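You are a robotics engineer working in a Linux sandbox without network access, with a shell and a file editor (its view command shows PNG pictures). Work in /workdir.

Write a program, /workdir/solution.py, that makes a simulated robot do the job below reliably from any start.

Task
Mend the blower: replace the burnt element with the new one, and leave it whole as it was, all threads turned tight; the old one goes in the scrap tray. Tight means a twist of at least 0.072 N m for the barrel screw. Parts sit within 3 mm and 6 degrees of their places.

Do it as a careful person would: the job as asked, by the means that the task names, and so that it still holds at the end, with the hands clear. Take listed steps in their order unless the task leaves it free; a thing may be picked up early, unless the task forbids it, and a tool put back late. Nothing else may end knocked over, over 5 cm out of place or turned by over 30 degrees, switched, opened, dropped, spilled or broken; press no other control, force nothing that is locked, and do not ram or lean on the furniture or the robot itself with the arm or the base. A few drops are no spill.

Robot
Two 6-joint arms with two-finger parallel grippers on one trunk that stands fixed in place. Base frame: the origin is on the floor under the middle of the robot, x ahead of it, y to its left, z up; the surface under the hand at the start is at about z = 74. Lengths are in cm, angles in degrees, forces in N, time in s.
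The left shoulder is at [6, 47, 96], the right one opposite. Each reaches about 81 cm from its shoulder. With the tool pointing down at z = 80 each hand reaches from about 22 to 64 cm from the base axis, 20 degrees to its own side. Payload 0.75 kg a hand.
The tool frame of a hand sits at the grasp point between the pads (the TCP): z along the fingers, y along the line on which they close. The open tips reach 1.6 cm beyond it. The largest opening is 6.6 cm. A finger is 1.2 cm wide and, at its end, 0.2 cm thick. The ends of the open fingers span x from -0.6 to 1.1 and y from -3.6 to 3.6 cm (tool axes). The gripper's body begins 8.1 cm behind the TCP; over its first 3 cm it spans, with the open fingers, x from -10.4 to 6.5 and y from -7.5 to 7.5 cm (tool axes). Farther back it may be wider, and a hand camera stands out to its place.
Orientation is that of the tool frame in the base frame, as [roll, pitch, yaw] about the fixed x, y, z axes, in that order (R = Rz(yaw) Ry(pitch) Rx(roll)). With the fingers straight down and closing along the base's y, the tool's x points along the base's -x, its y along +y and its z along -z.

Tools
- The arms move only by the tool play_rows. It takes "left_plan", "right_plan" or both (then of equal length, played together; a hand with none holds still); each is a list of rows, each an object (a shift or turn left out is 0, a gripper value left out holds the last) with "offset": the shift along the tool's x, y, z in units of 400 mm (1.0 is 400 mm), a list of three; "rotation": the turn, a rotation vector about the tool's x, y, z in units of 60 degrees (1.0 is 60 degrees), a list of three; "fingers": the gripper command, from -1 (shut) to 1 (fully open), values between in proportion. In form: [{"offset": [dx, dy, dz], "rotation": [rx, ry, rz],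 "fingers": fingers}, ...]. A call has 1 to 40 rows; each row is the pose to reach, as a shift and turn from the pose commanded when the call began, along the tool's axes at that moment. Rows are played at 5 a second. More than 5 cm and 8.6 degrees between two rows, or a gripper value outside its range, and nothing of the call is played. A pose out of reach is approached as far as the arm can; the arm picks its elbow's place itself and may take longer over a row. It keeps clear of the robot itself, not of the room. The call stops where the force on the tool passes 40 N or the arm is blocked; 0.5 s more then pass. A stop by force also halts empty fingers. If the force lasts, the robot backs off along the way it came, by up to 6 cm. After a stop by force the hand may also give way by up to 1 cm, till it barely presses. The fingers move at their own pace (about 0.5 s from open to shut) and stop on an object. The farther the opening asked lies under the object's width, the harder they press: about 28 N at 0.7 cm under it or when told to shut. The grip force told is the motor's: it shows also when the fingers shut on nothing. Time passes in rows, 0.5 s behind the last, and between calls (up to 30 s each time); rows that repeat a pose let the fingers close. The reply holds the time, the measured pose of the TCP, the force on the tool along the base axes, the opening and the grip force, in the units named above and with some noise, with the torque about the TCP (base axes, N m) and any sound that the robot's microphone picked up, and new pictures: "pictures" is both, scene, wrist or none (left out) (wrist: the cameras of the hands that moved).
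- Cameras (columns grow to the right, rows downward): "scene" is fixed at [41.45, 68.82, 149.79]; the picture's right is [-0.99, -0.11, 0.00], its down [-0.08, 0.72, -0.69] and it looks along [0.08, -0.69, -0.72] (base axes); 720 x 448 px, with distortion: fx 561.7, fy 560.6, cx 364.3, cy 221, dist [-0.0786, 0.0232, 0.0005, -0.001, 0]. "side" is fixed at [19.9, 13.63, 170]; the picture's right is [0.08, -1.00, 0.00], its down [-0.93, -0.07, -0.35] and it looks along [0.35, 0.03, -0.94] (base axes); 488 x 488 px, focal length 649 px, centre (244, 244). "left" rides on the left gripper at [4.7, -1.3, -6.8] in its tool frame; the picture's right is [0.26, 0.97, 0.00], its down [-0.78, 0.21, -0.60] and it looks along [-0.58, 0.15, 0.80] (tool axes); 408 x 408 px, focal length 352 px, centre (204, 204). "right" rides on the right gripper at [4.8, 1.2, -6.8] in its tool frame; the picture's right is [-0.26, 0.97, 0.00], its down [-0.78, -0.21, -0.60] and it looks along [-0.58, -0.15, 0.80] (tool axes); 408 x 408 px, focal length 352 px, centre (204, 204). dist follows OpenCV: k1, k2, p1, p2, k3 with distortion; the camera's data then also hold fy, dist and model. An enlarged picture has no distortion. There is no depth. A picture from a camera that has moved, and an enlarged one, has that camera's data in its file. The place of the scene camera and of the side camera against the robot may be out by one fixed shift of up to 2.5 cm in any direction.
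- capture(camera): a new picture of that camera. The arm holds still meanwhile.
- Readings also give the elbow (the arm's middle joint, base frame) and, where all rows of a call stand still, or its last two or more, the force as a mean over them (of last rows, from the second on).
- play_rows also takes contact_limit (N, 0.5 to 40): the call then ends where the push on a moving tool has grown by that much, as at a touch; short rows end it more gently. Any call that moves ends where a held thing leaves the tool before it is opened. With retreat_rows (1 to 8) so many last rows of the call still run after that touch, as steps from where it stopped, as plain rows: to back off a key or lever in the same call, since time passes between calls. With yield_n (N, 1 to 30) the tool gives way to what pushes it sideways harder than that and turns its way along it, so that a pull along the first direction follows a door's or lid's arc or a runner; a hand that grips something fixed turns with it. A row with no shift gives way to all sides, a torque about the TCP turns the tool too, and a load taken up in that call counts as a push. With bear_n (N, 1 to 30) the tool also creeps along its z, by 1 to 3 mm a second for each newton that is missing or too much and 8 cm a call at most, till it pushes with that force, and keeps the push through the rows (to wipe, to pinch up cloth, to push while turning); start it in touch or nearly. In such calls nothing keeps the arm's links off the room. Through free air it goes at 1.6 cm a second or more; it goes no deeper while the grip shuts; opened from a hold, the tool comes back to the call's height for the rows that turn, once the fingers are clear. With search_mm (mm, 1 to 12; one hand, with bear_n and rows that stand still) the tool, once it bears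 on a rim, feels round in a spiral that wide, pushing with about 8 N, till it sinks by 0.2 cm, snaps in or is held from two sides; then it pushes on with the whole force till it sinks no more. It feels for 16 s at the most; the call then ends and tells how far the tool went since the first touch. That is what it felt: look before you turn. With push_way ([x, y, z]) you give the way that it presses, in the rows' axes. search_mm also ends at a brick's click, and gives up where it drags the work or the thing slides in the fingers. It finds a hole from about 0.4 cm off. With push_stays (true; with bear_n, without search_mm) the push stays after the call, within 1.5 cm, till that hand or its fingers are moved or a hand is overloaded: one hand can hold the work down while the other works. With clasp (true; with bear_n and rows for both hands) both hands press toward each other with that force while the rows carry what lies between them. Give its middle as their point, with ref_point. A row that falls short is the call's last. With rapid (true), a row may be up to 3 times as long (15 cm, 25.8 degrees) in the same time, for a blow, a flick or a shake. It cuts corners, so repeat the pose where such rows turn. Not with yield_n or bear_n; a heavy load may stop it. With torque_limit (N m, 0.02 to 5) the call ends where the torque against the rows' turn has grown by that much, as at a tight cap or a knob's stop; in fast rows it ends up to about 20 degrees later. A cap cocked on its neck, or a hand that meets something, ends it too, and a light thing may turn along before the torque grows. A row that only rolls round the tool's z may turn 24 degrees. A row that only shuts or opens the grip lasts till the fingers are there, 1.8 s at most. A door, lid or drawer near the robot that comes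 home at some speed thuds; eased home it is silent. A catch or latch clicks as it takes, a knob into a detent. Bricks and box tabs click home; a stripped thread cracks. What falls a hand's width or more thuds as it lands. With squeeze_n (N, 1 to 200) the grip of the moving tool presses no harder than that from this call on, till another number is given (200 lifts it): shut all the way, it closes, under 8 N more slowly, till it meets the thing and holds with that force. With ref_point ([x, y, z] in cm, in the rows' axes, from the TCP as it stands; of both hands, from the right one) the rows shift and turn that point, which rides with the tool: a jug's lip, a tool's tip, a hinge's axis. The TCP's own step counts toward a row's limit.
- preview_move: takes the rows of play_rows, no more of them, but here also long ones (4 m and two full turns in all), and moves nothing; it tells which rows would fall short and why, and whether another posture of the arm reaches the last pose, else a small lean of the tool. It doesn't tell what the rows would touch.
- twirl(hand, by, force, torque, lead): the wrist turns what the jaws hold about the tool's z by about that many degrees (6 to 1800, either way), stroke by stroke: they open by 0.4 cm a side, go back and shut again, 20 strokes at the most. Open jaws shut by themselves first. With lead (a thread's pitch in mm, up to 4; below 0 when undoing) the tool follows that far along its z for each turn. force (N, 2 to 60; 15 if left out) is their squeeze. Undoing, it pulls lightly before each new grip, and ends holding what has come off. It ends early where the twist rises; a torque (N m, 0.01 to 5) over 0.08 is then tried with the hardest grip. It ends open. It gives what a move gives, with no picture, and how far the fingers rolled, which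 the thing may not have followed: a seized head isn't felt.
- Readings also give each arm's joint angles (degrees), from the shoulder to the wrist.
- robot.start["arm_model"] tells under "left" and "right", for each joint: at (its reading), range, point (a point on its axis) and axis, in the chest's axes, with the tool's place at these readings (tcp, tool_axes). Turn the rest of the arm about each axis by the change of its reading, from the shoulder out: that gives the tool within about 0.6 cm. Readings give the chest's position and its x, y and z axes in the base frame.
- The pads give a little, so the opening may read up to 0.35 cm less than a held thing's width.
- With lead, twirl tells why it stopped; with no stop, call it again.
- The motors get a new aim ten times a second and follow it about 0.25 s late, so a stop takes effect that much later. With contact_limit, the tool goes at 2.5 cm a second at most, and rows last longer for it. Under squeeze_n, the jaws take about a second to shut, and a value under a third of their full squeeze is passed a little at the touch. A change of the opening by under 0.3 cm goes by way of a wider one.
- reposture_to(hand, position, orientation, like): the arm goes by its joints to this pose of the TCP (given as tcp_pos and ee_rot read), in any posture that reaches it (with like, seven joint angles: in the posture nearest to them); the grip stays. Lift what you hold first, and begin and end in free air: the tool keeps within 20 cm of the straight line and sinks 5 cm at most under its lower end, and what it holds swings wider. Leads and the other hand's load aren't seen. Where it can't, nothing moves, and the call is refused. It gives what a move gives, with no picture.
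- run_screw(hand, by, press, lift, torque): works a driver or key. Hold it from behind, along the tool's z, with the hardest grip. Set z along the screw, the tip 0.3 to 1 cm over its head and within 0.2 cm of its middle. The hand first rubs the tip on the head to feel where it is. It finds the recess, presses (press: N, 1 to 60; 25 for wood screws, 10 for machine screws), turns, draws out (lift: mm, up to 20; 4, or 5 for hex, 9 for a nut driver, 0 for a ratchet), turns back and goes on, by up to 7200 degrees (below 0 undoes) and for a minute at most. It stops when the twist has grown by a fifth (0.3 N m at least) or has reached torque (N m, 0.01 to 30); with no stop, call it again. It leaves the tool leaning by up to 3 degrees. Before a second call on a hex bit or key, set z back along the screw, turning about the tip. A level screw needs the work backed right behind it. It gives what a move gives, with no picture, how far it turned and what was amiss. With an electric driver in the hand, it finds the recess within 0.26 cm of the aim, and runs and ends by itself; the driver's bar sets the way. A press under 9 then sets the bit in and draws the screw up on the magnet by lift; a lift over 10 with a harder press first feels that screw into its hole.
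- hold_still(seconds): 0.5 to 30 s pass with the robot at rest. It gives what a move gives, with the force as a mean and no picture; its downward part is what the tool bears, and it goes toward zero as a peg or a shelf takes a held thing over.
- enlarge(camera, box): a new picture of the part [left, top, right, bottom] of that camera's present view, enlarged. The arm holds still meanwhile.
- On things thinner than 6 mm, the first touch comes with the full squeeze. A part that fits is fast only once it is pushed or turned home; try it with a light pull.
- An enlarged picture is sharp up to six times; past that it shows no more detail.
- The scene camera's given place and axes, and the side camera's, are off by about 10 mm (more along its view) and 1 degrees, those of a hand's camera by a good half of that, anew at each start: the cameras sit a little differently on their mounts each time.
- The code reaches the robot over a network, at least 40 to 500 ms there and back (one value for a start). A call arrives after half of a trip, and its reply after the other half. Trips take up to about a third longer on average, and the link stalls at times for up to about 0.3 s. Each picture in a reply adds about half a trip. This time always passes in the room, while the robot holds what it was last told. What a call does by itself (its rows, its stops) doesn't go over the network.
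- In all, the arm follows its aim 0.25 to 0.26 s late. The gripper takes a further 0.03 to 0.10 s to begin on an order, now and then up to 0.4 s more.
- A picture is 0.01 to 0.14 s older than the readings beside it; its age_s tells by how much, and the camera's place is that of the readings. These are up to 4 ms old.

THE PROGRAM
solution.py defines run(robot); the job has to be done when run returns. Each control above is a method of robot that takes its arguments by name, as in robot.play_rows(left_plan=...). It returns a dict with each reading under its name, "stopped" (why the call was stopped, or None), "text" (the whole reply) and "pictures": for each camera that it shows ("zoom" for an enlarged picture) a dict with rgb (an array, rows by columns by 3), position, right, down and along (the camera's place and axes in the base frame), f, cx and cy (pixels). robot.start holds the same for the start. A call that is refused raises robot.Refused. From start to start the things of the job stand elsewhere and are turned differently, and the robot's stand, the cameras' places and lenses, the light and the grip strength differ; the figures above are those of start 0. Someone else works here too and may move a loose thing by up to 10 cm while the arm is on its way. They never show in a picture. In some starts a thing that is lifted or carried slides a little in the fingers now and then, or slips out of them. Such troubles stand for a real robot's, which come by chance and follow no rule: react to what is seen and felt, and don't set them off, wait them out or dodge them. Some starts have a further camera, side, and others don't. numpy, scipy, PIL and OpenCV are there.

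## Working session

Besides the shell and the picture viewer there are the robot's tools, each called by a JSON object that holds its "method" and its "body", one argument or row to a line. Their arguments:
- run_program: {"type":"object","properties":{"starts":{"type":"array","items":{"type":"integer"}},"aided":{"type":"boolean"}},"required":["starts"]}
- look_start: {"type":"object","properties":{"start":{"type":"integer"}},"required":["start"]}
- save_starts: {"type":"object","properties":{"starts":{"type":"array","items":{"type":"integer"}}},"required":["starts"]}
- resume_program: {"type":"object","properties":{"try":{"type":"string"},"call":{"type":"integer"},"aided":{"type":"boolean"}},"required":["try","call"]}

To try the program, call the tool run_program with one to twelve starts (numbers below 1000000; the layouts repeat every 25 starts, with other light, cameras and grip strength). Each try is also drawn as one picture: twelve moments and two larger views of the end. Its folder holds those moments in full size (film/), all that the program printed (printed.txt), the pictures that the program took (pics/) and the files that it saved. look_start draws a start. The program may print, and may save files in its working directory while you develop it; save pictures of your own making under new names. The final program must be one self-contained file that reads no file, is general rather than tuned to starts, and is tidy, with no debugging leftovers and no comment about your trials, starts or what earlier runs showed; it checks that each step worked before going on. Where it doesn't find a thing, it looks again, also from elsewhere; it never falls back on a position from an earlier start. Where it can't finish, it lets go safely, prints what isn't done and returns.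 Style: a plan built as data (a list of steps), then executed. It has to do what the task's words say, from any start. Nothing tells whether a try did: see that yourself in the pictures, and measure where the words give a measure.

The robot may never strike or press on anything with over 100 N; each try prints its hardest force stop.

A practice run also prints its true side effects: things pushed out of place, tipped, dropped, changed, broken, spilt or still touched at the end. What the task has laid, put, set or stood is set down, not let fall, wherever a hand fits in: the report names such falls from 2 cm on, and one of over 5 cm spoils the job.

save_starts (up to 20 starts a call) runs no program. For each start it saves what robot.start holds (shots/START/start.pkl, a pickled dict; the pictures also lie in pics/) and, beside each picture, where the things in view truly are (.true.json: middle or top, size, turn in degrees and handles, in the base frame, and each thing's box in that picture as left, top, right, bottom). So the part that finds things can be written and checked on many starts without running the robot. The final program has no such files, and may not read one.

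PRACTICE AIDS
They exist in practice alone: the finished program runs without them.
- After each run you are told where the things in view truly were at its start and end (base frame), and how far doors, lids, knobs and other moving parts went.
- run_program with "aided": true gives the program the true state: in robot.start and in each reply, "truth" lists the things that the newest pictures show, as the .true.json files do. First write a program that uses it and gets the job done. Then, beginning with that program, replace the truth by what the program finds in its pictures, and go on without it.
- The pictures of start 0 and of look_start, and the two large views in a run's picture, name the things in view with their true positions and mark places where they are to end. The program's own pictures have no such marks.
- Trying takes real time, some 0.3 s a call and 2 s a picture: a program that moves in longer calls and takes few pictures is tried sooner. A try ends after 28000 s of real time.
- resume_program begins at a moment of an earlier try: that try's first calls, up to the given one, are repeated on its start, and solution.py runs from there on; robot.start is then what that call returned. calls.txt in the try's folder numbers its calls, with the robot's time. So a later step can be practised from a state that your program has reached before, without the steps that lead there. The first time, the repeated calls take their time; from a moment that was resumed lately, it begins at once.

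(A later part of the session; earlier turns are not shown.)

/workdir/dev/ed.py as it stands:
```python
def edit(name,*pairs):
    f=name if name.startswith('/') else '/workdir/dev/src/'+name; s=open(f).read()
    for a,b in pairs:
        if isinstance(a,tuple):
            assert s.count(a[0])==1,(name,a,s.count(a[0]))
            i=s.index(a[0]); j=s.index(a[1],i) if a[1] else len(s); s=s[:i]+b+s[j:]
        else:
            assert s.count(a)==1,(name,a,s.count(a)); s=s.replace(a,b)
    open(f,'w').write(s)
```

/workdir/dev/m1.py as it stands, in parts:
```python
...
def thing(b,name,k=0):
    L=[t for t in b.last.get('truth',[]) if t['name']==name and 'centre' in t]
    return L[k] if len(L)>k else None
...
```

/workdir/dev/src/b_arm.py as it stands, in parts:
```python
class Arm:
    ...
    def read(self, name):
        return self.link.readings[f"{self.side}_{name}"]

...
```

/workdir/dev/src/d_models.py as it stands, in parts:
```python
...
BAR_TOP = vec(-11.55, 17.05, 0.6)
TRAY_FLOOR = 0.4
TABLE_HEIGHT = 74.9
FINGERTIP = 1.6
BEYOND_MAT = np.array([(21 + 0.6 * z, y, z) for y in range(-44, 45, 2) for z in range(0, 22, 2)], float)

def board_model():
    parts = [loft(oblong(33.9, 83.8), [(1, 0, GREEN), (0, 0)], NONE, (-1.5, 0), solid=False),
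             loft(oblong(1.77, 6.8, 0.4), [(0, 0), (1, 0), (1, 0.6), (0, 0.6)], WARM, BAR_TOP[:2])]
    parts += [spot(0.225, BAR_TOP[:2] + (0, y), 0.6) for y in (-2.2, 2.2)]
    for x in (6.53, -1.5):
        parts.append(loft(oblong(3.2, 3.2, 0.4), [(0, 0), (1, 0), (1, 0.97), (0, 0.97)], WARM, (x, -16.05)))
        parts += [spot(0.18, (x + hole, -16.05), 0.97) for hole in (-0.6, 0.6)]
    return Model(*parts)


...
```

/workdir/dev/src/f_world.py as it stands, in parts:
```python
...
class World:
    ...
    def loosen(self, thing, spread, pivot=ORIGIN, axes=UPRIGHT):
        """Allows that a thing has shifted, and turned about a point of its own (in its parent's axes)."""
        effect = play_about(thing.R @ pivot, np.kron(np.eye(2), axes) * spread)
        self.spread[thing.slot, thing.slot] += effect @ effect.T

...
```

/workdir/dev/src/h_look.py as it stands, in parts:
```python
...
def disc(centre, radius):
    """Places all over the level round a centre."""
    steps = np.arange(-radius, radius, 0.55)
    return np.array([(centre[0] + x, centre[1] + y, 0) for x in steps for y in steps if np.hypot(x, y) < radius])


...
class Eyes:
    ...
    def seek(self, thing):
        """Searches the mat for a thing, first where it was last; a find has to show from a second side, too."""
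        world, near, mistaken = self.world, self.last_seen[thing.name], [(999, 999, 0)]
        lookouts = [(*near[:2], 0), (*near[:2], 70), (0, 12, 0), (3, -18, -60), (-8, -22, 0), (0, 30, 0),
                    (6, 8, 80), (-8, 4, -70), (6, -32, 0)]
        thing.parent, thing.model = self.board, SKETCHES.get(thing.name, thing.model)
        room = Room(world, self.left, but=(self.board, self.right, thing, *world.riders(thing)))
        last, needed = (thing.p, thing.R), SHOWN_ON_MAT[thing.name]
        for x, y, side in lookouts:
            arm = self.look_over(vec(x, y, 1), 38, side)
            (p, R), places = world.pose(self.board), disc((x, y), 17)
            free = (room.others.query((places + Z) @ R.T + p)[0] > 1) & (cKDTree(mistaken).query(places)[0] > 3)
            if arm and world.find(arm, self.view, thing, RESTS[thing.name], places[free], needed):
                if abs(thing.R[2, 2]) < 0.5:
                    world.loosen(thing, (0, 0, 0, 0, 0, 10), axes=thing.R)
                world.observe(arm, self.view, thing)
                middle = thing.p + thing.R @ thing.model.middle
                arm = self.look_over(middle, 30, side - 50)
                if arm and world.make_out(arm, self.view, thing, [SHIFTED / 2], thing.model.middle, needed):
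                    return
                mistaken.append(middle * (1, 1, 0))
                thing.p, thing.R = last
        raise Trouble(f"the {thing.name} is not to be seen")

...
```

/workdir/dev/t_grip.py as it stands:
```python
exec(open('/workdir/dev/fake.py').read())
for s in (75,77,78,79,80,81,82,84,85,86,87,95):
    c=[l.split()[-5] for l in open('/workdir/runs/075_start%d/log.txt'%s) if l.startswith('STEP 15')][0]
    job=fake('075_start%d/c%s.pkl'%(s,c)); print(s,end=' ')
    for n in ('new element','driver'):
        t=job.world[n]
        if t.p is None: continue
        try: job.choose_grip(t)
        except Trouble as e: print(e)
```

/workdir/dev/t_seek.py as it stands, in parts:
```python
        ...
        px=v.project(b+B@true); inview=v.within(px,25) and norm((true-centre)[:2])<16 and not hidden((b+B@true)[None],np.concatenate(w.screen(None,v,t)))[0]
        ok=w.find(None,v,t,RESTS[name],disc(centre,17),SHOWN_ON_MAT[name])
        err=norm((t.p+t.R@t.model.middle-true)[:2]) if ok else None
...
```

View /workdir/pics/a.png

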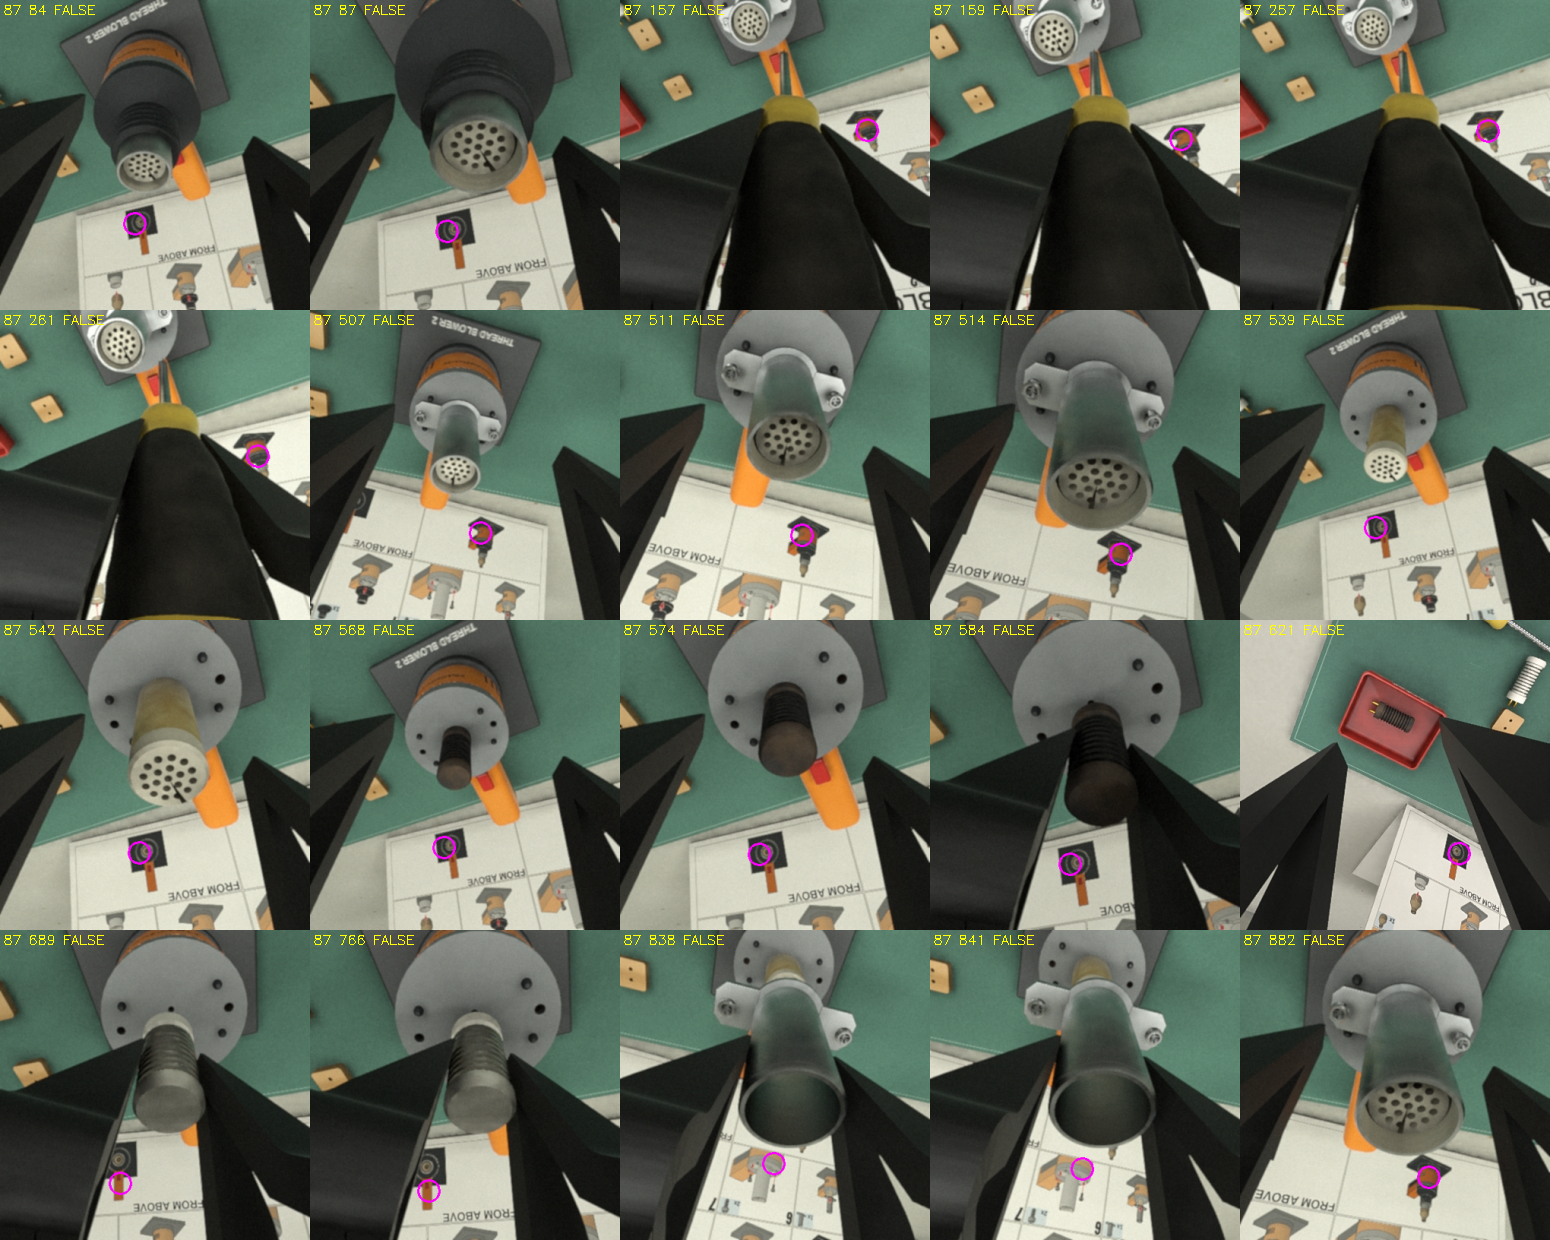

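```bash
cd /workdir; python3 - <<'EOF'
exec(open('/workdir/dev/ed.py').read())
edit('h_look.py',("            free = (room.others.query((places + Z) @ R.T + p)[0] > 1) & (cKDTree(mistaken).query(places)[0] > 3)\n",
"""            free = ((places[:, 0] < MAT_EDGE + 1) & (room.others.query((places + Z) @ R.T + p)[0] > 1)
                    & (cKDTree(mistaken).query(places)[0] > 3))
"""))
edit('d_models.py',("TABLE_HEIGHT = 74.9\n","TABLE_HEIGHT = 74.9\nMAT_EDGE = 15.45\n"))
edit('/workdir/dev/t_seek.py',("disc(centre,17),SHOWN","(lambda d:d[d[:,0]<16.45])(disc(centre,17)),SHOWN"))
EOF
export OPENBLAS_NUM_THREADS=1; timeout 400 python3 dev/t_seek.py nozzle 1 075_start87 075_start86 075_start84 2>&1 | tail -3
```

```text
nozzle Counter({'none': 157, 'hit': 12, 'FALSE': 6})
```

View /workdir/pics/a.png

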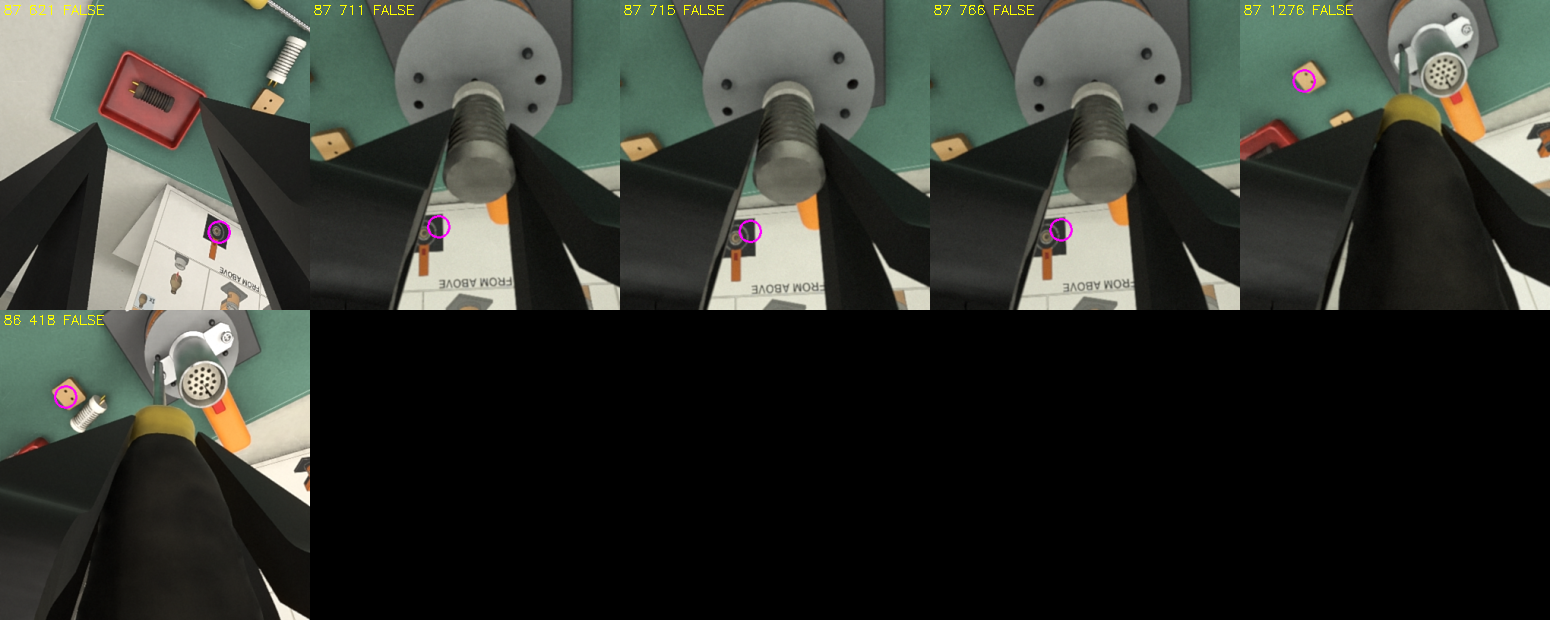

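```bash
cd /workdir; python3 - <<'EOF'
exec(open('/workdir/dev/ed.py').read())
edit('h_look.py',("[(999, 999, 0)]","[(*block, 0) for block in BLOCKS]"),("query(places)[0] > 3))","query(places)[0] > 2.4))"),
("""                    world.loosen(thing, (0, 0, 0, 0, 0, 10), axes=thing.R)
""","""                    world.loosen(thing, (0, 0, 0, 0, 0, 10), axes=thing.R)
                else:
                    world.loosen(thing, (0, 0, 0.3, 1, 1, 0))
"""))
edit('d_models.py',("TRAY_FLOOR = 0.4\n","BLOCKS = (6.53, -16.05), (-1.5, -16.05)\nTRAY_FLOOR = 0.4\n"),
("    for x in (6.53, -1.5):\n","    for x, y in BLOCKS:\n"),("WARM, (x, -16.05)))","WARM, (x, y)))"),("(x + hole, -16.05)","(x + hole, y)"))
EOF
python3 dev/lint.py; python3 dev/t_grip.py | tail -2; cat dev/cfg.json
```

```text
unused look_over None
2237 lines; longest 129 ; over 120: 9
95    grip left [  4.43  -1.   -15.     0.     3.75   1.6 ] depth 0.86 lean 16 leeway 0.50 at [ 12.37 -12.56   1.02] 154 cpu 1.7
   grip right [10.9  1.   0.   0.   4.   1.6] depth 1.07 lean 4 leeway 0.50 at [-11.31 -24.14   1.15] -91 cpu 1.1
{"verb":1,"cap":4000}
```

{"method": "run_program", "body": {
  "starts": [100,102,103,104,105,107,111,115,117,119,123,124],
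  "aided": true
}}

```text
start 100: the program ran to its end; ended at 1624 s after 1142 calls; force stops 0; side effects: none; picture: runs/079_start100/film.png
truly, at the start (base frame, cm): steel barrel middle [45.5, 24.0, 88.1], turned -90.0 degrees; heat guard middle [45.5, 24.0, 87.3], turned -90.0 degrees; new element middle [54.9, 2.4, 76.1], turned -71.0 degrees; nozzle middle [45.5, 24.0, 93.5], turned -90.0 degrees; scrap tray top [51.0, -6.0, 75.3], turned -90.0 degrees; cross screwdriver middle [34.0, 0.0, 76.4], turned 90.0 degrees; scrap tray middle [51.0, -6.0, 76.3], turned -90.0 degrees; hand blower middle [49.2, 24.0, 79.8], turned -90.0 degrees; blower kit board middle [44.0, 24.0, 74.9], turned -90.0 degrees
truly, at the end (base frame, cm): steel barrel middle [45.8, 23.8, 88.1], turned -90.0 degrees; heat guard middle [45.8, 23.9, 87.3], turned -90.0 degrees; new element middle [45.7, 23.9, 86.6], turned -87.0 degrees; barrel screw middle [45.7, 20.8, 84.4], turned -27.0 degrees; nozzle middle [45.8, 23.8, 93.5], turned -88.0 degrees; burnt element middle [51.6, -6.1, 76.5], turned 0.0 degrees; scrap tray top [51.1, -6.0, 75.3], turned -90.0 degrees; hand blower middle [49.5, 23.9, 79.8], turned -90.0 degrees; blower kit board middle [44.1, 24.0, 74.9], turned -90.0 degrees; cross screwdriver middle [34.2, 0.1, 76.4], turned 90.0 degrees; scrap tray middle [51.1, -6.0, 76.3], turned -90.0 degrees
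@1142 The blower is mended.
@1142 END call 1142 real 2272 wall 20:36:43 cpu 228 cwd /workdir/runs/079_start100 MB 226 {'play_rows': [830.0, 1633

start 102: the program ran to its end; ended at 1136 s after 857 calls; force stops 0; side effects: none; picture: runs/079_start102/film.png
truly, at the start (base frame, cm): steel barrel middle [50.5, 19.0, 88.1], turned -90.0 degrees; heat guard middle [50.5, 19.0, 87.3], turned -90.0 degrees; new element middle [58.3, 8.6, 76.0], turned -179.0 degrees; nozzle middle [50.5, 19.0, 93.5], turned -90.0 degrees; scrap tray top [58.4, -4.3, 75.3], turned 7.0 degrees; cross screwdriver middle [39.0, -5.0, 76.4], turned 90.0 degrees; hand blower middle [54.2, 19.0, 79.8], turned -90.0 degrees; blower kit board middle [49.0, 19.0, 74.9], turned -90.0 degrees; scrap tray middle [58.4, -4.3, 76.3], turned 7.0 degrees
truly, at the end (base frame, cm): mica sleeve middle [52.3, 43.2, 77.8], turned -90.0 degrees; ceramic diffuser middle [52.3, 43.2, 80.9], turned -90.0 degrees; steel barrel middle [39.1, 36.1, 79.3], turned 180.0 degrees; heat guard middle [38.4, 55.1, 77.8], turned -90.0 degrees; new element middle [58.4, 8.6, 76.1], turned -179.0 degrees; barrel screw middle [35.9, 36.1, 75.7], turned 18.0 degrees; nozzle middle [50.3, 55.1, 77.1], turned -89.0 degrees; burnt element middle [48.3, -13.2, 76.0], turned -44.0 degrees; scrap tray top [58.4, -4.3, 75.3], turned 7.0 degrees; hand blower middle [54.3, 19.0, 79.8], turned -90.0 degrees; blower kit board middle [49.0, 19.0, 74.9], turned -90.0 degrees; cross screwdriver middle [39.0, -4.9, 76.4], turned 90.0 degrees
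@785 Setback in 'scrap burnt element': there is no place to lay the burnt element
@794 Setback in 'scrap burnt element': there is no place to lay the burnt element
@803 Setback in 'scrap burnt element': there is no place to lay the burnt element
@812 Setback in 'scrap burnt element': there is no place to lay the burnt element
...
@830 Setback in 'scrap burnt element': there is no place to lay the burnt element
@839 Setback in 'scrap burnt element': there is no place to lay the burnt element
@857 Not done: scrap burnt element; put on new element; put on sleeve; put on barrel; tighten 0; tighten 1; put bac
@857 END call 857 real 1657 wall 20:27:22 cpu 184 cwd /workdir/runs/079_start102 MB 238 {'play_rows': [638.0, 1135.

start 103: the program ran to its end; ended at 1380 s after 851 calls; force stops 0; side effects: none; picture: runs/079_start103/film.png
truly, at the start (base frame, cm): steel barrel middle [45.5, 19.0, 88.1], turned -90.0 degrees; heat guard middle [45.5, 19.0, 87.3], turned -90.0 degrees; new element middle [44.6, 29.0, 76.0], turned 48.0 degrees; nozzle middle [45.5, 19.0, 93.5], turned -90.0 degrees; scrap tray top [51.5, -6.7, 75.3], turned 111.0 degrees; cross screwdriver middle [34.0, -5.0, 76.4], turned 90.0 degrees; hand blower middle [49.2, 19.0, 79.8], turned -90.0 degrees; blower kit board middle [44.0, 19.0, 74.9], turned -90.0 degrees; scrap tray middle [51.5, -6.7, 76.3], turned 111.0 degrees
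truly, at the end (base frame, cm): mica sleeve middle [51.4, 43.1, 77.8], turned -87.0 degrees; ceramic diffuser middle [51.4, 43.2, 80.9], turned -88.0 degrees; steel barrel middle [34.0, 35.9, 79.3], turned -180.0 degrees; heat guard middle [39.4, 55.0, 77.8], turned -90.0 degrees; new element middle [43.1, -13.3, 76.0], turned 135.0 degrees; nozzle middle [51.4, 55.1, 77.1], turned -90.0 degrees; burnt element middle [51.6, -7.2, 76.5], turned 15.0 degrees; scrap tray top [51.5, -6.7, 75.3], turned 111.0 degrees; hand blower middle [49.3, 18.9, 79.8], turned -90.0 degrees; blower kit board middle [44.0, 19.0, 74.9], turned -90.0 degrees; cross screwdriver middle [34.0, -4.9, 76.4], turned 90.0 degrees; scrap tray middle [51.5, -6.7, 76.3], turned 111.0 degrees
@698 Setback in 'put on new element': the new element does not show its pins
@711 Setback in 'put on new element': the new element does not show its pins
@721 Setback in 'put on new element': the new element does not show in the jaws
@730 Setback in 'put on new element': the new element does not show in the jaws
...
@792 Setback in 'put away left': the right camera does not show the new element
@810 Setback in 'put away left': the right camera does not show the new element
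@851 Not done: put on new element; put on sleeve; put on barrel; tighten 0; tighten 1; put back driver; put on guar
@851 END call 851 real 1839 wall 20:30:18 cpu 263 cwd /workdir/runs/079_start103 MB 229 {'play_rows': [626.0, 1182.

start 104: the program ran to its end; ended at 1775 s after 1426 calls; force stops 0; side effects: none; picture: runs/079_start104/film.png
truly, at the start (base frame, cm): steel barrel middle [40.5, 14.0, 88.1], turned -90.0 degrees; heat guard middle [40.5, 14.0, 87.3], turned -90.0 degrees; new element middle [43.0, -1.7, 76.0], turned 32.0 degrees; nozzle middle [40.5, 14.0, 93.5], turned -90.0 degrees; scrap tray top [44.7, -11.0, 75.3], turned 3.0 degrees; cross screwdriver middle [29.0, -10.0, 76.4], turned 90.0 degrees; scrap tray middle [44.7, -11.0, 76.3], turned 3.0 degrees; hand blower middle [44.2, 14.0, 79.8], turned -90.0 degrees; blower kit board middle [39.0, 14.0, 74.9], turned -90.0 degrees
truly, at the end (base frame, cm): steel barrel middle [40.7, 13.7, 88.1], turned -90.0 degrees; heat guard middle [40.8, 13.7, 87.3], turned -90.0 degrees; new element middle [40.7, 13.8, 86.6], turned 88.0 degrees; barrel screw middle [40.7, 10.7, 84.4], turned -154.0 degrees; nozzle middle [40.7, 13.7, 93.5], turned -89.0 degrees; burnt element middle [44.3, -10.9, 76.5], turned -89.0 degrees; scrap tray top [44.8, -11.1, 75.3], turned 3.0 degrees; hand blower middle [44.4, 13.8, 79.8], turned -90.0 degrees; cross screwdriver middle [29.1, -10.0, 76.4], turned 88.0 degrees; blower kit board middle [39.1, 13.9, 74.9], turned -90.0 degrees; scrap tray middle [44.8, -11.1, 76.3], turned 3.0 degrees
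@1426 The blower is mended.
@1426 END call 1426 real 2445 wall 20:40:29 cpu 257 cwd /workdir/runs/079_start104 MB 239 {'play_rows': [1072.0, 179

start 105: the program ran to its end; ended at 261 s after 197 calls; force stops 0; side effects: none; picture: runs/079_start105/film.png
truly, at the start (base frame, cm): ceramic diffuser middle [40.5, 9.0, 90.4], turned -90.0 degrees; steel barrel middle [40.5, 9.0, 88.1], turned -90.0 degrees; heat guard middle [40.5, 9.0, 87.3], turned -90.0 degrees; new element middle [47.8, -3.8, 76.0], turned 85.0 degrees; nozzle middle [40.5, 9.0, 93.5], turned -90.0 degrees; scrap tray top [46.8, -17.0, 75.3], turned 41.0 degrees; cross screwdriver middle [29.0, -15.0, 76.4], turned 90.0 degrees; hand blower middle [44.2, 9.0, 79.8], turned -90.0 degrees; scrap tray middle [46.8, -17.0, 76.3], turned 41.0 degrees; blower kit board middle [39.0, 9.0, 74.9], turned -90.0 degrees
truly, at the end (base frame, cm): ceramic diffuser middle [40.5, 9.0, 90.4], turned -90.0 degrees; steel barrel middle [40.5, 9.0, 88.1], turned -90.0 degrees; heat guard middle [40.5, 9.0, 87.3], turned -90.0 degrees; new element middle [47.8, -3.8, 76.0], turned 85.0 degrees; nozzle middle [40.5, 9.0, 93.5], turned -90.0 degrees; scrap tray top [46.8, -17.0, 75.3], turned 41.0 degrees; cross screwdriver middle [29.0, -15.0, 76.4], turned 90.0 degrees; hand blower middle [44.2, 9.0, 79.8], turned -90.0 degrees; scrap tray middle [46.8, -17.0, 76.3], turned 41.0 degrees; blower kit board middle [39.0, 9.0, 74.9], turned -90.0 degrees
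@29 Setback in 'learn mount left': the left camera does not show its fingers clearly
@56 Setback in 'learn mount left': the left camera does not show its fingers clearly
@83 Setback in 'learn mount left': the left camera does not show its fingers clearly
@110 Setback in 'learn mount left': the left camera does not show its fingers clearly
...
@164 Setback in 'learn mount left': the left camera does not show its fingers clearly
@191 Setback in 'learn mount left': the left camera does not show its fingers clearly
@197 Not done: learn mount left; find kit; survey; find tray; find driver; find new element; take off nozzle; take 
@197 END call 197 real 182 wall 20:02:16 cpu 10 cwd /workdir/runs/079_start105 MB 216 {'play_rows': [124.0, 112.0,

start 107: the program ran to its end; ended at 1416 s after 1115 calls; force stops 0; side effects: none; picture: runs/079_start107/film.png
truly, at the start (base frame, cm): steel barrel middle [40.5, 14.0, 88.1], turned -90.0 degrees; heat guard middle [40.5, 14.0, 87.3], turned -90.0 degrees; new element middle [51.5, -2.2, 76.0], turned -171.0 degrees; nozzle middle [40.5, 14.0, 93.5], turned -90.0 degrees; scrap tray top [46.0, -16.0, 75.3], turned -90.0 degrees; cross screwdriver middle [29.0, -10.0, 76.4], turned 90.0 degrees; hand blower middle [44.3, 14.0, 79.8], turned -90.0 degrees; scrap tray middle [46.0, -16.0, 76.3], turned -90.0 degrees; blower kit board middle [39.0, 14.0, 74.9], turned -90.0 degrees
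truly, at the end (base frame, cm): ceramic diffuser middle [40.6, 13.8, 90.4], turned -93.0 degrees; steel barrel middle [40.7, 13.8, 88.1], turned -90.0 degrees; heat guard middle [40.7, 13.8, 87.3], turned -90.0 degrees; new element middle [40.6, 13.9, 86.6], turned 89.0 degrees; barrel screw middle [40.6, 10.8, 84.4], turned 53.0 degrees; nozzle middle [40.7, 13.8, 93.5], turned -90.0 degrees; burnt element middle [46.1, -16.3, 76.5], turned 1.0 degrees; scrap tray top [46.3, -15.9, 75.3], turned -90.0 degrees; hand blower middle [44.4, 13.9, 79.8], turned -90.0 degrees; cross screwdriver middle [29.2, -10.0, 76.4], turned 91.0 degrees; blower kit board middle [39.1, 14.0, 74.9], turned -90.0 degrees; scrap tray middle [46.3, -15.9, 76.3], turned -90.0 degrees
@1115 The blower is mended.
@1115 END call 1115 real 1988 wall 20:32:53 cpu 216 cwd /workdir/runs/079_start107 MB 222 {'play_rows': [814.0, 1418

start 111: the program ran to its end; ended at 1829 s after 1302 calls; force stops 0; side effects: none; picture: runs/079_start111/film.png
truly, at the start (base frame, cm): ceramic diffuser middle [40.5, 14.0, 90.4], turned -90.0 degrees; steel barrel middle [40.5, 14.0, 88.1], turned -90.0 degrees; heat guard middle [40.5, 14.0, 87.3], turned -90.0 degrees; new element middle [42.2, -1.2, 76.0], turned 12.0 degrees; nozzle middle [40.5, 14.0, 93.5], turned -90.0 degrees; scrap tray top [46.0, -16.0, 75.3], turned -90.0 degrees; cross screwdriver middle [29.0, -10.0, 76.4], turned 90.0 degrees; hand blower middle [44.2, 14.0, 79.8], turned -90.0 degrees; blower kit board middle [39.0, 14.0, 74.9], turned -90.0 degrees; scrap tray middle [46.0, -16.0, 76.3], turned -90.0 degrees
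truly, at the end (base frame, cm): ceramic diffuser middle [40.7, 13.9, 90.4], turned -89.0 degrees; steel barrel middle [40.7, 13.9, 88.1], turned -90.0 degrees; heat guard middle [50.5, 47.1, 77.8], turned -89.0 degrees; new element middle [40.6, 13.9, 86.6], turned 91.0 degrees; barrel screw middle [40.6, 17.0, 84.4], turned 0.0 degrees; barrel screw middle [40.6, 10.8, 84.4], turned 80.0 degrees; nozzle middle [42.6, 50.1, 77.1], turned -90.0 degrees; burnt element middle [45.5, -16.2, 76.5], turned 2.0 degrees; scrap tray top [46.5, -15.9, 75.3], turned -89.0 degrees; hand blower middle [44.4, 13.9, 79.8], turned -90.0 degrees; cross screwdriver middle [29.3, -10.1, 76.4], turned 88.0 degrees; blower kit board middle [39.0, 14.0, 74.9], turned -90.0 degrees; scrap tray middle [46.5, -15.9, 76.3], turned -89.0 degrees
@614 Setback in 'put on new element': the new element is not where it was
@1165 Setback in 'put on guard': the guard is not where it was
@1186 Setback in 'put on guard': the guard is not where it was
@1207 Setback in 'put on guard': the guard is not where it was
...
@1271 Setback in 'put on guard': the guard is not where it was
@1293 Setback in 'put on guard': the guard is not where it was
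@1302 Not done: put on guard; put on nozzle; clear hands
@1302 END call 1302 real 2315 wall 20:37:49 cpu 254 cwd /workdir/runs/079_start111 MB 222 {'play_rows': [959.0, 1640

start 115: the program ran to its end; ended at 1656 s after 1165 calls; force stops 0; side effects: none; picture: runs/079_start115/film.png
truly, at the start (base frame, cm): steel barrel middle [40.5, 9.0, 88.1], turned -90.0 degrees; heat guard middle [40.5, 9.0, 87.3], turned -90.0 degrees; new element middle [54.5, -0.8, 76.0], turned 158.0 degrees; nozzle middle [40.5, 9.0, 93.5], turned -90.0 degrees; scrap tray top [45.8, -14.5, 75.3], turned 180.0 degrees; cross screwdriver middle [29.0, -15.0, 76.4], turned 90.0 degrees; scrap tray middle [45.8, -14.5, 76.3], turned 180.0 degrees; hand blower middle [44.2, 9.0, 79.8], turned -90.0 degrees; blower kit board middle [39.0, 9.0, 74.9], turned -90.0 degrees
truly, at the end (base frame, cm): steel barrel middle [40.7, 8.7, 88.1], turned -90.0 degrees; heat guard middle [40.7, 8.8, 87.3], turned -90.0 degrees; new element middle [40.7, 8.8, 86.6], turned 92.0 degrees; barrel screw middle [40.7, 5.7, 84.4], turned -24.0 degrees; nozzle middle [40.7, 8.7, 93.5], turned -90.0 degrees; burnt element middle [45.5, -15.2, 76.4], turned -89.0 degrees; scrap tray top [45.9, -14.3, 75.3], turned 179.0 degrees; cross screwdriver middle [29.2, -14.9, 76.4], turned 89.0 degrees; hand blower middle [44.4, 8.8, 79.8], turned -90.0 degrees; scrap tray middle [45.9, -14.3, 76.3], turned 179.0 degrees; blower kit board middle [39.1, 9.0, 74.9], turned -90.0 degrees
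@1165 The blower is mended.
@1165 END call 1165 real 2244 wall 20:36:15 cpu 224 cwd /workdir/runs/079_start115 MB 223 {'play_rows': [858.0, 1621

start 117: the program ran to its end; ended at 236 s after 197 calls; force stops 0; side effects: none; picture: runs/079_start117/film.png
truly, at the start (base frame, cm): steel barrel middle [45.5, 9.0, 88.1], turned -90.0 degrees; heat guard middle [45.5, 9.0, 87.3], turned -90.0 degrees; new element middle [54.3, -2.8, 76.0], turned 64.0 degrees; nozzle middle [45.5, 9.0, 93.5], turned -90.0 degrees; scrap tray top [51.0, -21.0, 75.3], turned -90.0 degrees; cross screwdriver middle [34.0, -15.0, 76.4], turned 90.0 degrees; hand blower middle [49.2, 9.0, 79.8], turned -90.0 degrees; blower kit board middle [44.0, 9.0, 74.9], turned -90.0 degrees; scrap tray middle [51.0, -21.0, 76.3], turned -90.0 degrees
truly, at the end (base frame, cm): steel barrel middle [45.5, 9.0, 88.1], turned -90.0 degrees; heat guard middle [45.5, 9.0, 87.3], turned -90.0 degrees; new element middle [54.3, -2.8, 76.0], turned 64.0 degrees; nozzle middle [45.5, 9.0, 93.5], turned -90.0 degrees; scrap tray top [51.0, -21.0, 75.3], turned -90.0 degrees; cross screwdriver middle [34.0, -15.0, 76.4], turned 90.0 degrees; hand blower middle [49.2, 9.0, 79.8], turned -90.0 degrees; scrap tray middle [51.0, -21.0, 76.3], turned -90.0 degrees; blower kit board middle [44.0, 9.0, 74.9], turned -90.0 degrees
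@29 Setback in 'learn mount left': the left camera does not show its fingers clearly
@56 Setback in 'learn mount left': the left camera does not show its fingers clearly
@83 Setback in 'learn mount left': the left camera does not show its fingers clearly
@110 Setback in 'learn mount left': the left camera does not show its fingers clearly
...
@164 Setback in 'learn mount left': the left camera does not show its fingers clearly
@191 Setback in 'learn mount left': the left camera does not show its fingers clearly
@197 Not done: learn mount left; find kit; survey; find tray; find driver; find new element; take off nozzle; take 
@197 END call 197 real 168 wall 20:02:05 cpu 10 cwd /workdir/runs/079_start117 MB 216 {'play_rows': [124.0, 102.0,

start 119: the program ran to its end; ended at 2000 s after 1446 calls; force stops 0; side effects: none; picture: runs/079_start119/film.png
truly, at the start (base frame, cm): steel barrel middle [40.5, 14.0, 88.1], turned -90.0 degrees; heat guard middle [40.5, 14.0, 87.3], turned -90.0 degrees; new element middle [42.5, -0.6, 76.0], turned 177.0 degrees; nozzle middle [40.5, 14.0, 93.5], turned -90.0 degrees; scrap tray top [46.6, -10.7, 75.3], turned 25.0 degrees; cross screwdriver middle [29.0, -10.0, 76.4], turned 90.0 degrees; scrap tray middle [46.6, -10.7, 76.3], turned 25.0 degrees; hand blower middle [44.3, 14.0, 79.8], turned -90.0 degrees; blower kit board middle [39.0, 14.0, 74.9], turned -90.0 degrees
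truly, at the end (base frame, cm): ceramic diffuser middle [40.6, 13.9, 90.4], turned -79.0 degrees; steel barrel middle [40.7, 13.9, 88.1], turned -90.0 degrees; heat guard middle [40.7, 13.8, 87.3], turned -89.0 degrees; new element middle [40.6, 13.8, 86.6], turned 88.0 degrees; barrel screw middle [40.7, 10.7, 84.4], turned -60.0 degrees; nozzle middle [40.7, 13.9, 93.5], turned -89.0 degrees; burnt element middle [46.0, -11.0, 76.5], turned -59.0 degrees; scrap tray top [46.7, -10.7, 75.3], turned 25.0 degrees; hand blower middle [44.4, 13.8, 79.8], turned -90.0 degrees; cross screwdriver middle [29.7, -9.9, 76.4], turned 86.0 degrees; blower kit board middle [39.1, 13.9, 74.9], turned -90.0 degrees; scrap tray middle [46.7, -10.7, 76.3], turned 25.0 degrees
@486 Setback in 'put back driver': the driver has left the jaws
@529 Setback in 'take off barrel': the barrel does not come off
@1446 The blower is mended.
@1446 END call 1446 real 2729 wall 20:44:17 cpu 279 cwd /workdir/runs/079_start119 MB 224 {'play_rows': [1052.0, 201

start 123: the program ran to its end; ended at 769 s after 378 calls; force stops 0; side effects: none; picture: runs/079_start123/film.png
truly, at the start (base frame, cm): steel barrel middle [40.5, 14.0, 88.1], turned -90.0 degrees; heat guard middle [40.5, 14.0, 87.3], turned -90.0 degrees; new element middle [44.4, -4.0, 76.0], turned 21.0 degrees; nozzle middle [40.5, 14.0, 93.5], turned -90.0 degrees; scrap tray top [46.0, -16.0, 75.3], turned -90.0 degrees; hand blower middle [44.3, 14.0, 79.8], turned -90.0 degrees; cross screwdriver middle [29.0, -10.0, 76.4], turned 90.0 degrees; blower kit board middle [39.0, 14.0, 74.9], turned -90.0 degrees; scrap tray middle [46.0, -16.0, 76.3], turned -90.0 degrees; blower leaflet middle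 [67.2, 7.6, 87.3], turned -90.0 degrees
truly, at the end (base frame, cm): ceramic diffuser middle [40.5, 14.0, 90.4], turned -90.0 degrees; steel barrel middle [40.5, 14.0, 88.1], turned -90.0 degrees; heat guard middle [40.7, 44.1, 77.8], turned -93.0 degrees; new element middle [44.5, -4.0, 76.0], turned 21.0 degrees; barrel screw middle [40.5, 17.1, 84.6], turned -115.0 degrees; barrel screw middle [40.5, 10.9, 84.4], turned -90.0 degrees; nozzle middle [50.5, 50.1, 77.1], turned -99.0 degrees; scrap tray top [46.0, -16.0, 75.3], turned -90.0 degrees; cross screwdriver middle [25.0, -24.0, 76.4], turned -136.0 degrees; hand blower middle [44.3, 14.0, 79.8], turned -90.0 degrees; blower kit board middle [39.0, 14.0, 74.9], turned -90.0 degrees; scrap tray middle [46.0, -16.0, 76.3], turned -90.0 degrees
@243 Setback in 'undo 0': the driver does not show in the jaws
@256 Setback in 'undo 0': the driver does not show in the jaws
@266 Setback in 'undo 0': the driver does not show in the jaws
@276 Setback in 'undo 0': the driver does not show in the jaws
...
@350 Setback in 'put away right': the right arm cannot reach [ 26.2 -22.   82.8]
@356 Setback in 'put away right': the right arm cannot reach [ 26.2 -22.   82.8]
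@378 Not done: undo 0; undo 1; put back driver; take off barrel; take off sleeve; scrap burnt element; put on new e
@378 END call 378 real 1070 wall 20:17:05 cpu 243 cwd /workdir/runs/079_start123 MB 231 {'play_rows': [273.0, 478.0

start 124: the program ran to its end; ended at 1729 s after 1264 calls; force stops 0; side effects: none; picture: runs/079_start124/film.png
truly, at the start (base frame, cm): steel barrel middle [40.5, 14.0, 88.1], turned -90.0 degrees; heat guard middle [40.5, 14.0, 87.3], turned -90.0 degrees; new element middle [44.2, 0.1, 76.0], turned -179.0 degrees; nozzle middle [40.5, 14.0, 93.5], turned -90.0 degrees; scrap tray top [46.0, -16.0, 75.3], turned -90.0 degrees; cross screwdriver middle [29.0, -10.0, 76.4], turned 90.0 degrees; hand blower middle [44.2, 14.0, 79.8], turned -90.0 degrees; scrap tray middle [46.0, -16.0, 76.3], turned -90.0 degrees; blower kit board middle [39.0, 14.0, 74.9], turned -90.0 degrees; blower leaflet middle [69.3, 13.6, 87.3], turned -87.0 degrees
truly, at the end (base frame, cm): ceramic diffuser middle [40.7, 13.9, 90.4], turned -88.0 degrees; steel barrel middle [40.7, 13.8, 88.1], turned -90.0 degrees; heat guard middle [40.7, 13.8, 87.3], turned -90.0 degrees; new element middle [40.6, 13.9, 86.6], turned 90.0 degrees; barrel screw middle [40.6, 10.8, 84.4], turned -97.0 degrees; nozzle middle [40.7, 13.8, 93.5], turned -91.0 degrees; burnt element middle [46.7, -16.3, 76.4], turned -2.0 degrees; scrap tray top [46.3, -16.0, 75.3], turned -90.0 degrees; hand blower middle [44.4, 13.9, 79.8], turned -90.0 degrees; cross screwdriver middle [29.0, -9.8, 76.5], turned 92.0 degrees; blower kit board middle [39.0, 14.0, 74.9], turned -90.0 degrees; scrap tray middle [46.3, -16.0, 76.3], turned -90.0 degrees
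@118 Setback in 'undo 0': the right arm stopped in row 3 (right hand): the held thing left the tool; the commanded 
@1264 The blower is mended.
@1264 END call 1264 real 2429 wall 20:39:19 cpu 265 cwd /workdir/runs/079_start124 MB 248 {'play_rows': [918.0, 1769
```

```bash
cd /workdir; ls; ls dev; ls runs | tail -20; wc -l dev/src/*; cat dev/cfg.json; cat solution.py
```

```text
dev
pics
runs
shots
solution.py
start0
S.py
__pycache__
cfg.json
dbg.py
drive.py
drv1.pkl
drv2.pkl
drv3.pkl
ed.py
exp.py
exp_fingers.py
fails.py
fake.py
fing.pkl
fit1.py
fric.py
inner0.pkl
inner1.pkl
kin0.py
lg.sh
lib0.py
lint.py
m1.py
mont.py
outer0.pkl
outer1.pkl
outer2.pkl
play.py
pm.py
q1.py
q2.py
q3.py
rect.py
refit.py
sfm.py
show.py
src
src_bak1
src_bak2
src_bak3
src_bak4
src_bak5
t2.py
t_78.py
t_body.py
t_drv.py
t_drv2.py
t_drv3.py
t_el.py
t_find.py
t_fing.py
t_fric.py
t_fric2.py
t_fric3.py
t_fric4.py
t_fric5.py
t_fric6.py
t_fric7.py
t_fric8.py
t_grip.py
t_grip2.py
t_grip3.py
t_hand.py
t_heads.py
t_heads2.py
t_holes.py
t_inner.py
t_inner2.py
t_ne.py
t_outer.py
t_outer2.py
t_plays.py
t_plays2.py
t_q.py
t_screws.py
t_seek.py
t_st2.py
t_strokes.py
tips.py
tune.py
x_barrel.py
x_barrel2.py
x_fric.py
x_fric2.py
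x_pins.py
075_start84
075_start85
075_start86
075_start87
075_start95
076_start82
077_start82
078_start82
079_start100
079_start102
079_start103
079_start104
079_start105
079_start107
079_start111
079_start115
079_start117
079_start119
079_start123
079_start124
   211 dev/src/a_motion.py
   205 dev/src/b_arm.py
   117 dev/src/c_shapes.py
   124 dev/src/d_models.py
   187 dev/src/e_vision.py
   262 dev/src/f_world.py
    85 dev/src/g_room.py
   227 dev/src/h_look.py
   381 dev/src/i_hands.py
   438 dev/src/j_job.py
  2237 total
{"verb":1,"cap":4000}
exec(open('/workdir/dev/S.py').read()); exec(open('/workdir/dev/dbg.py').read()); exec(open('/workdir/dev/drive.py').read())
```

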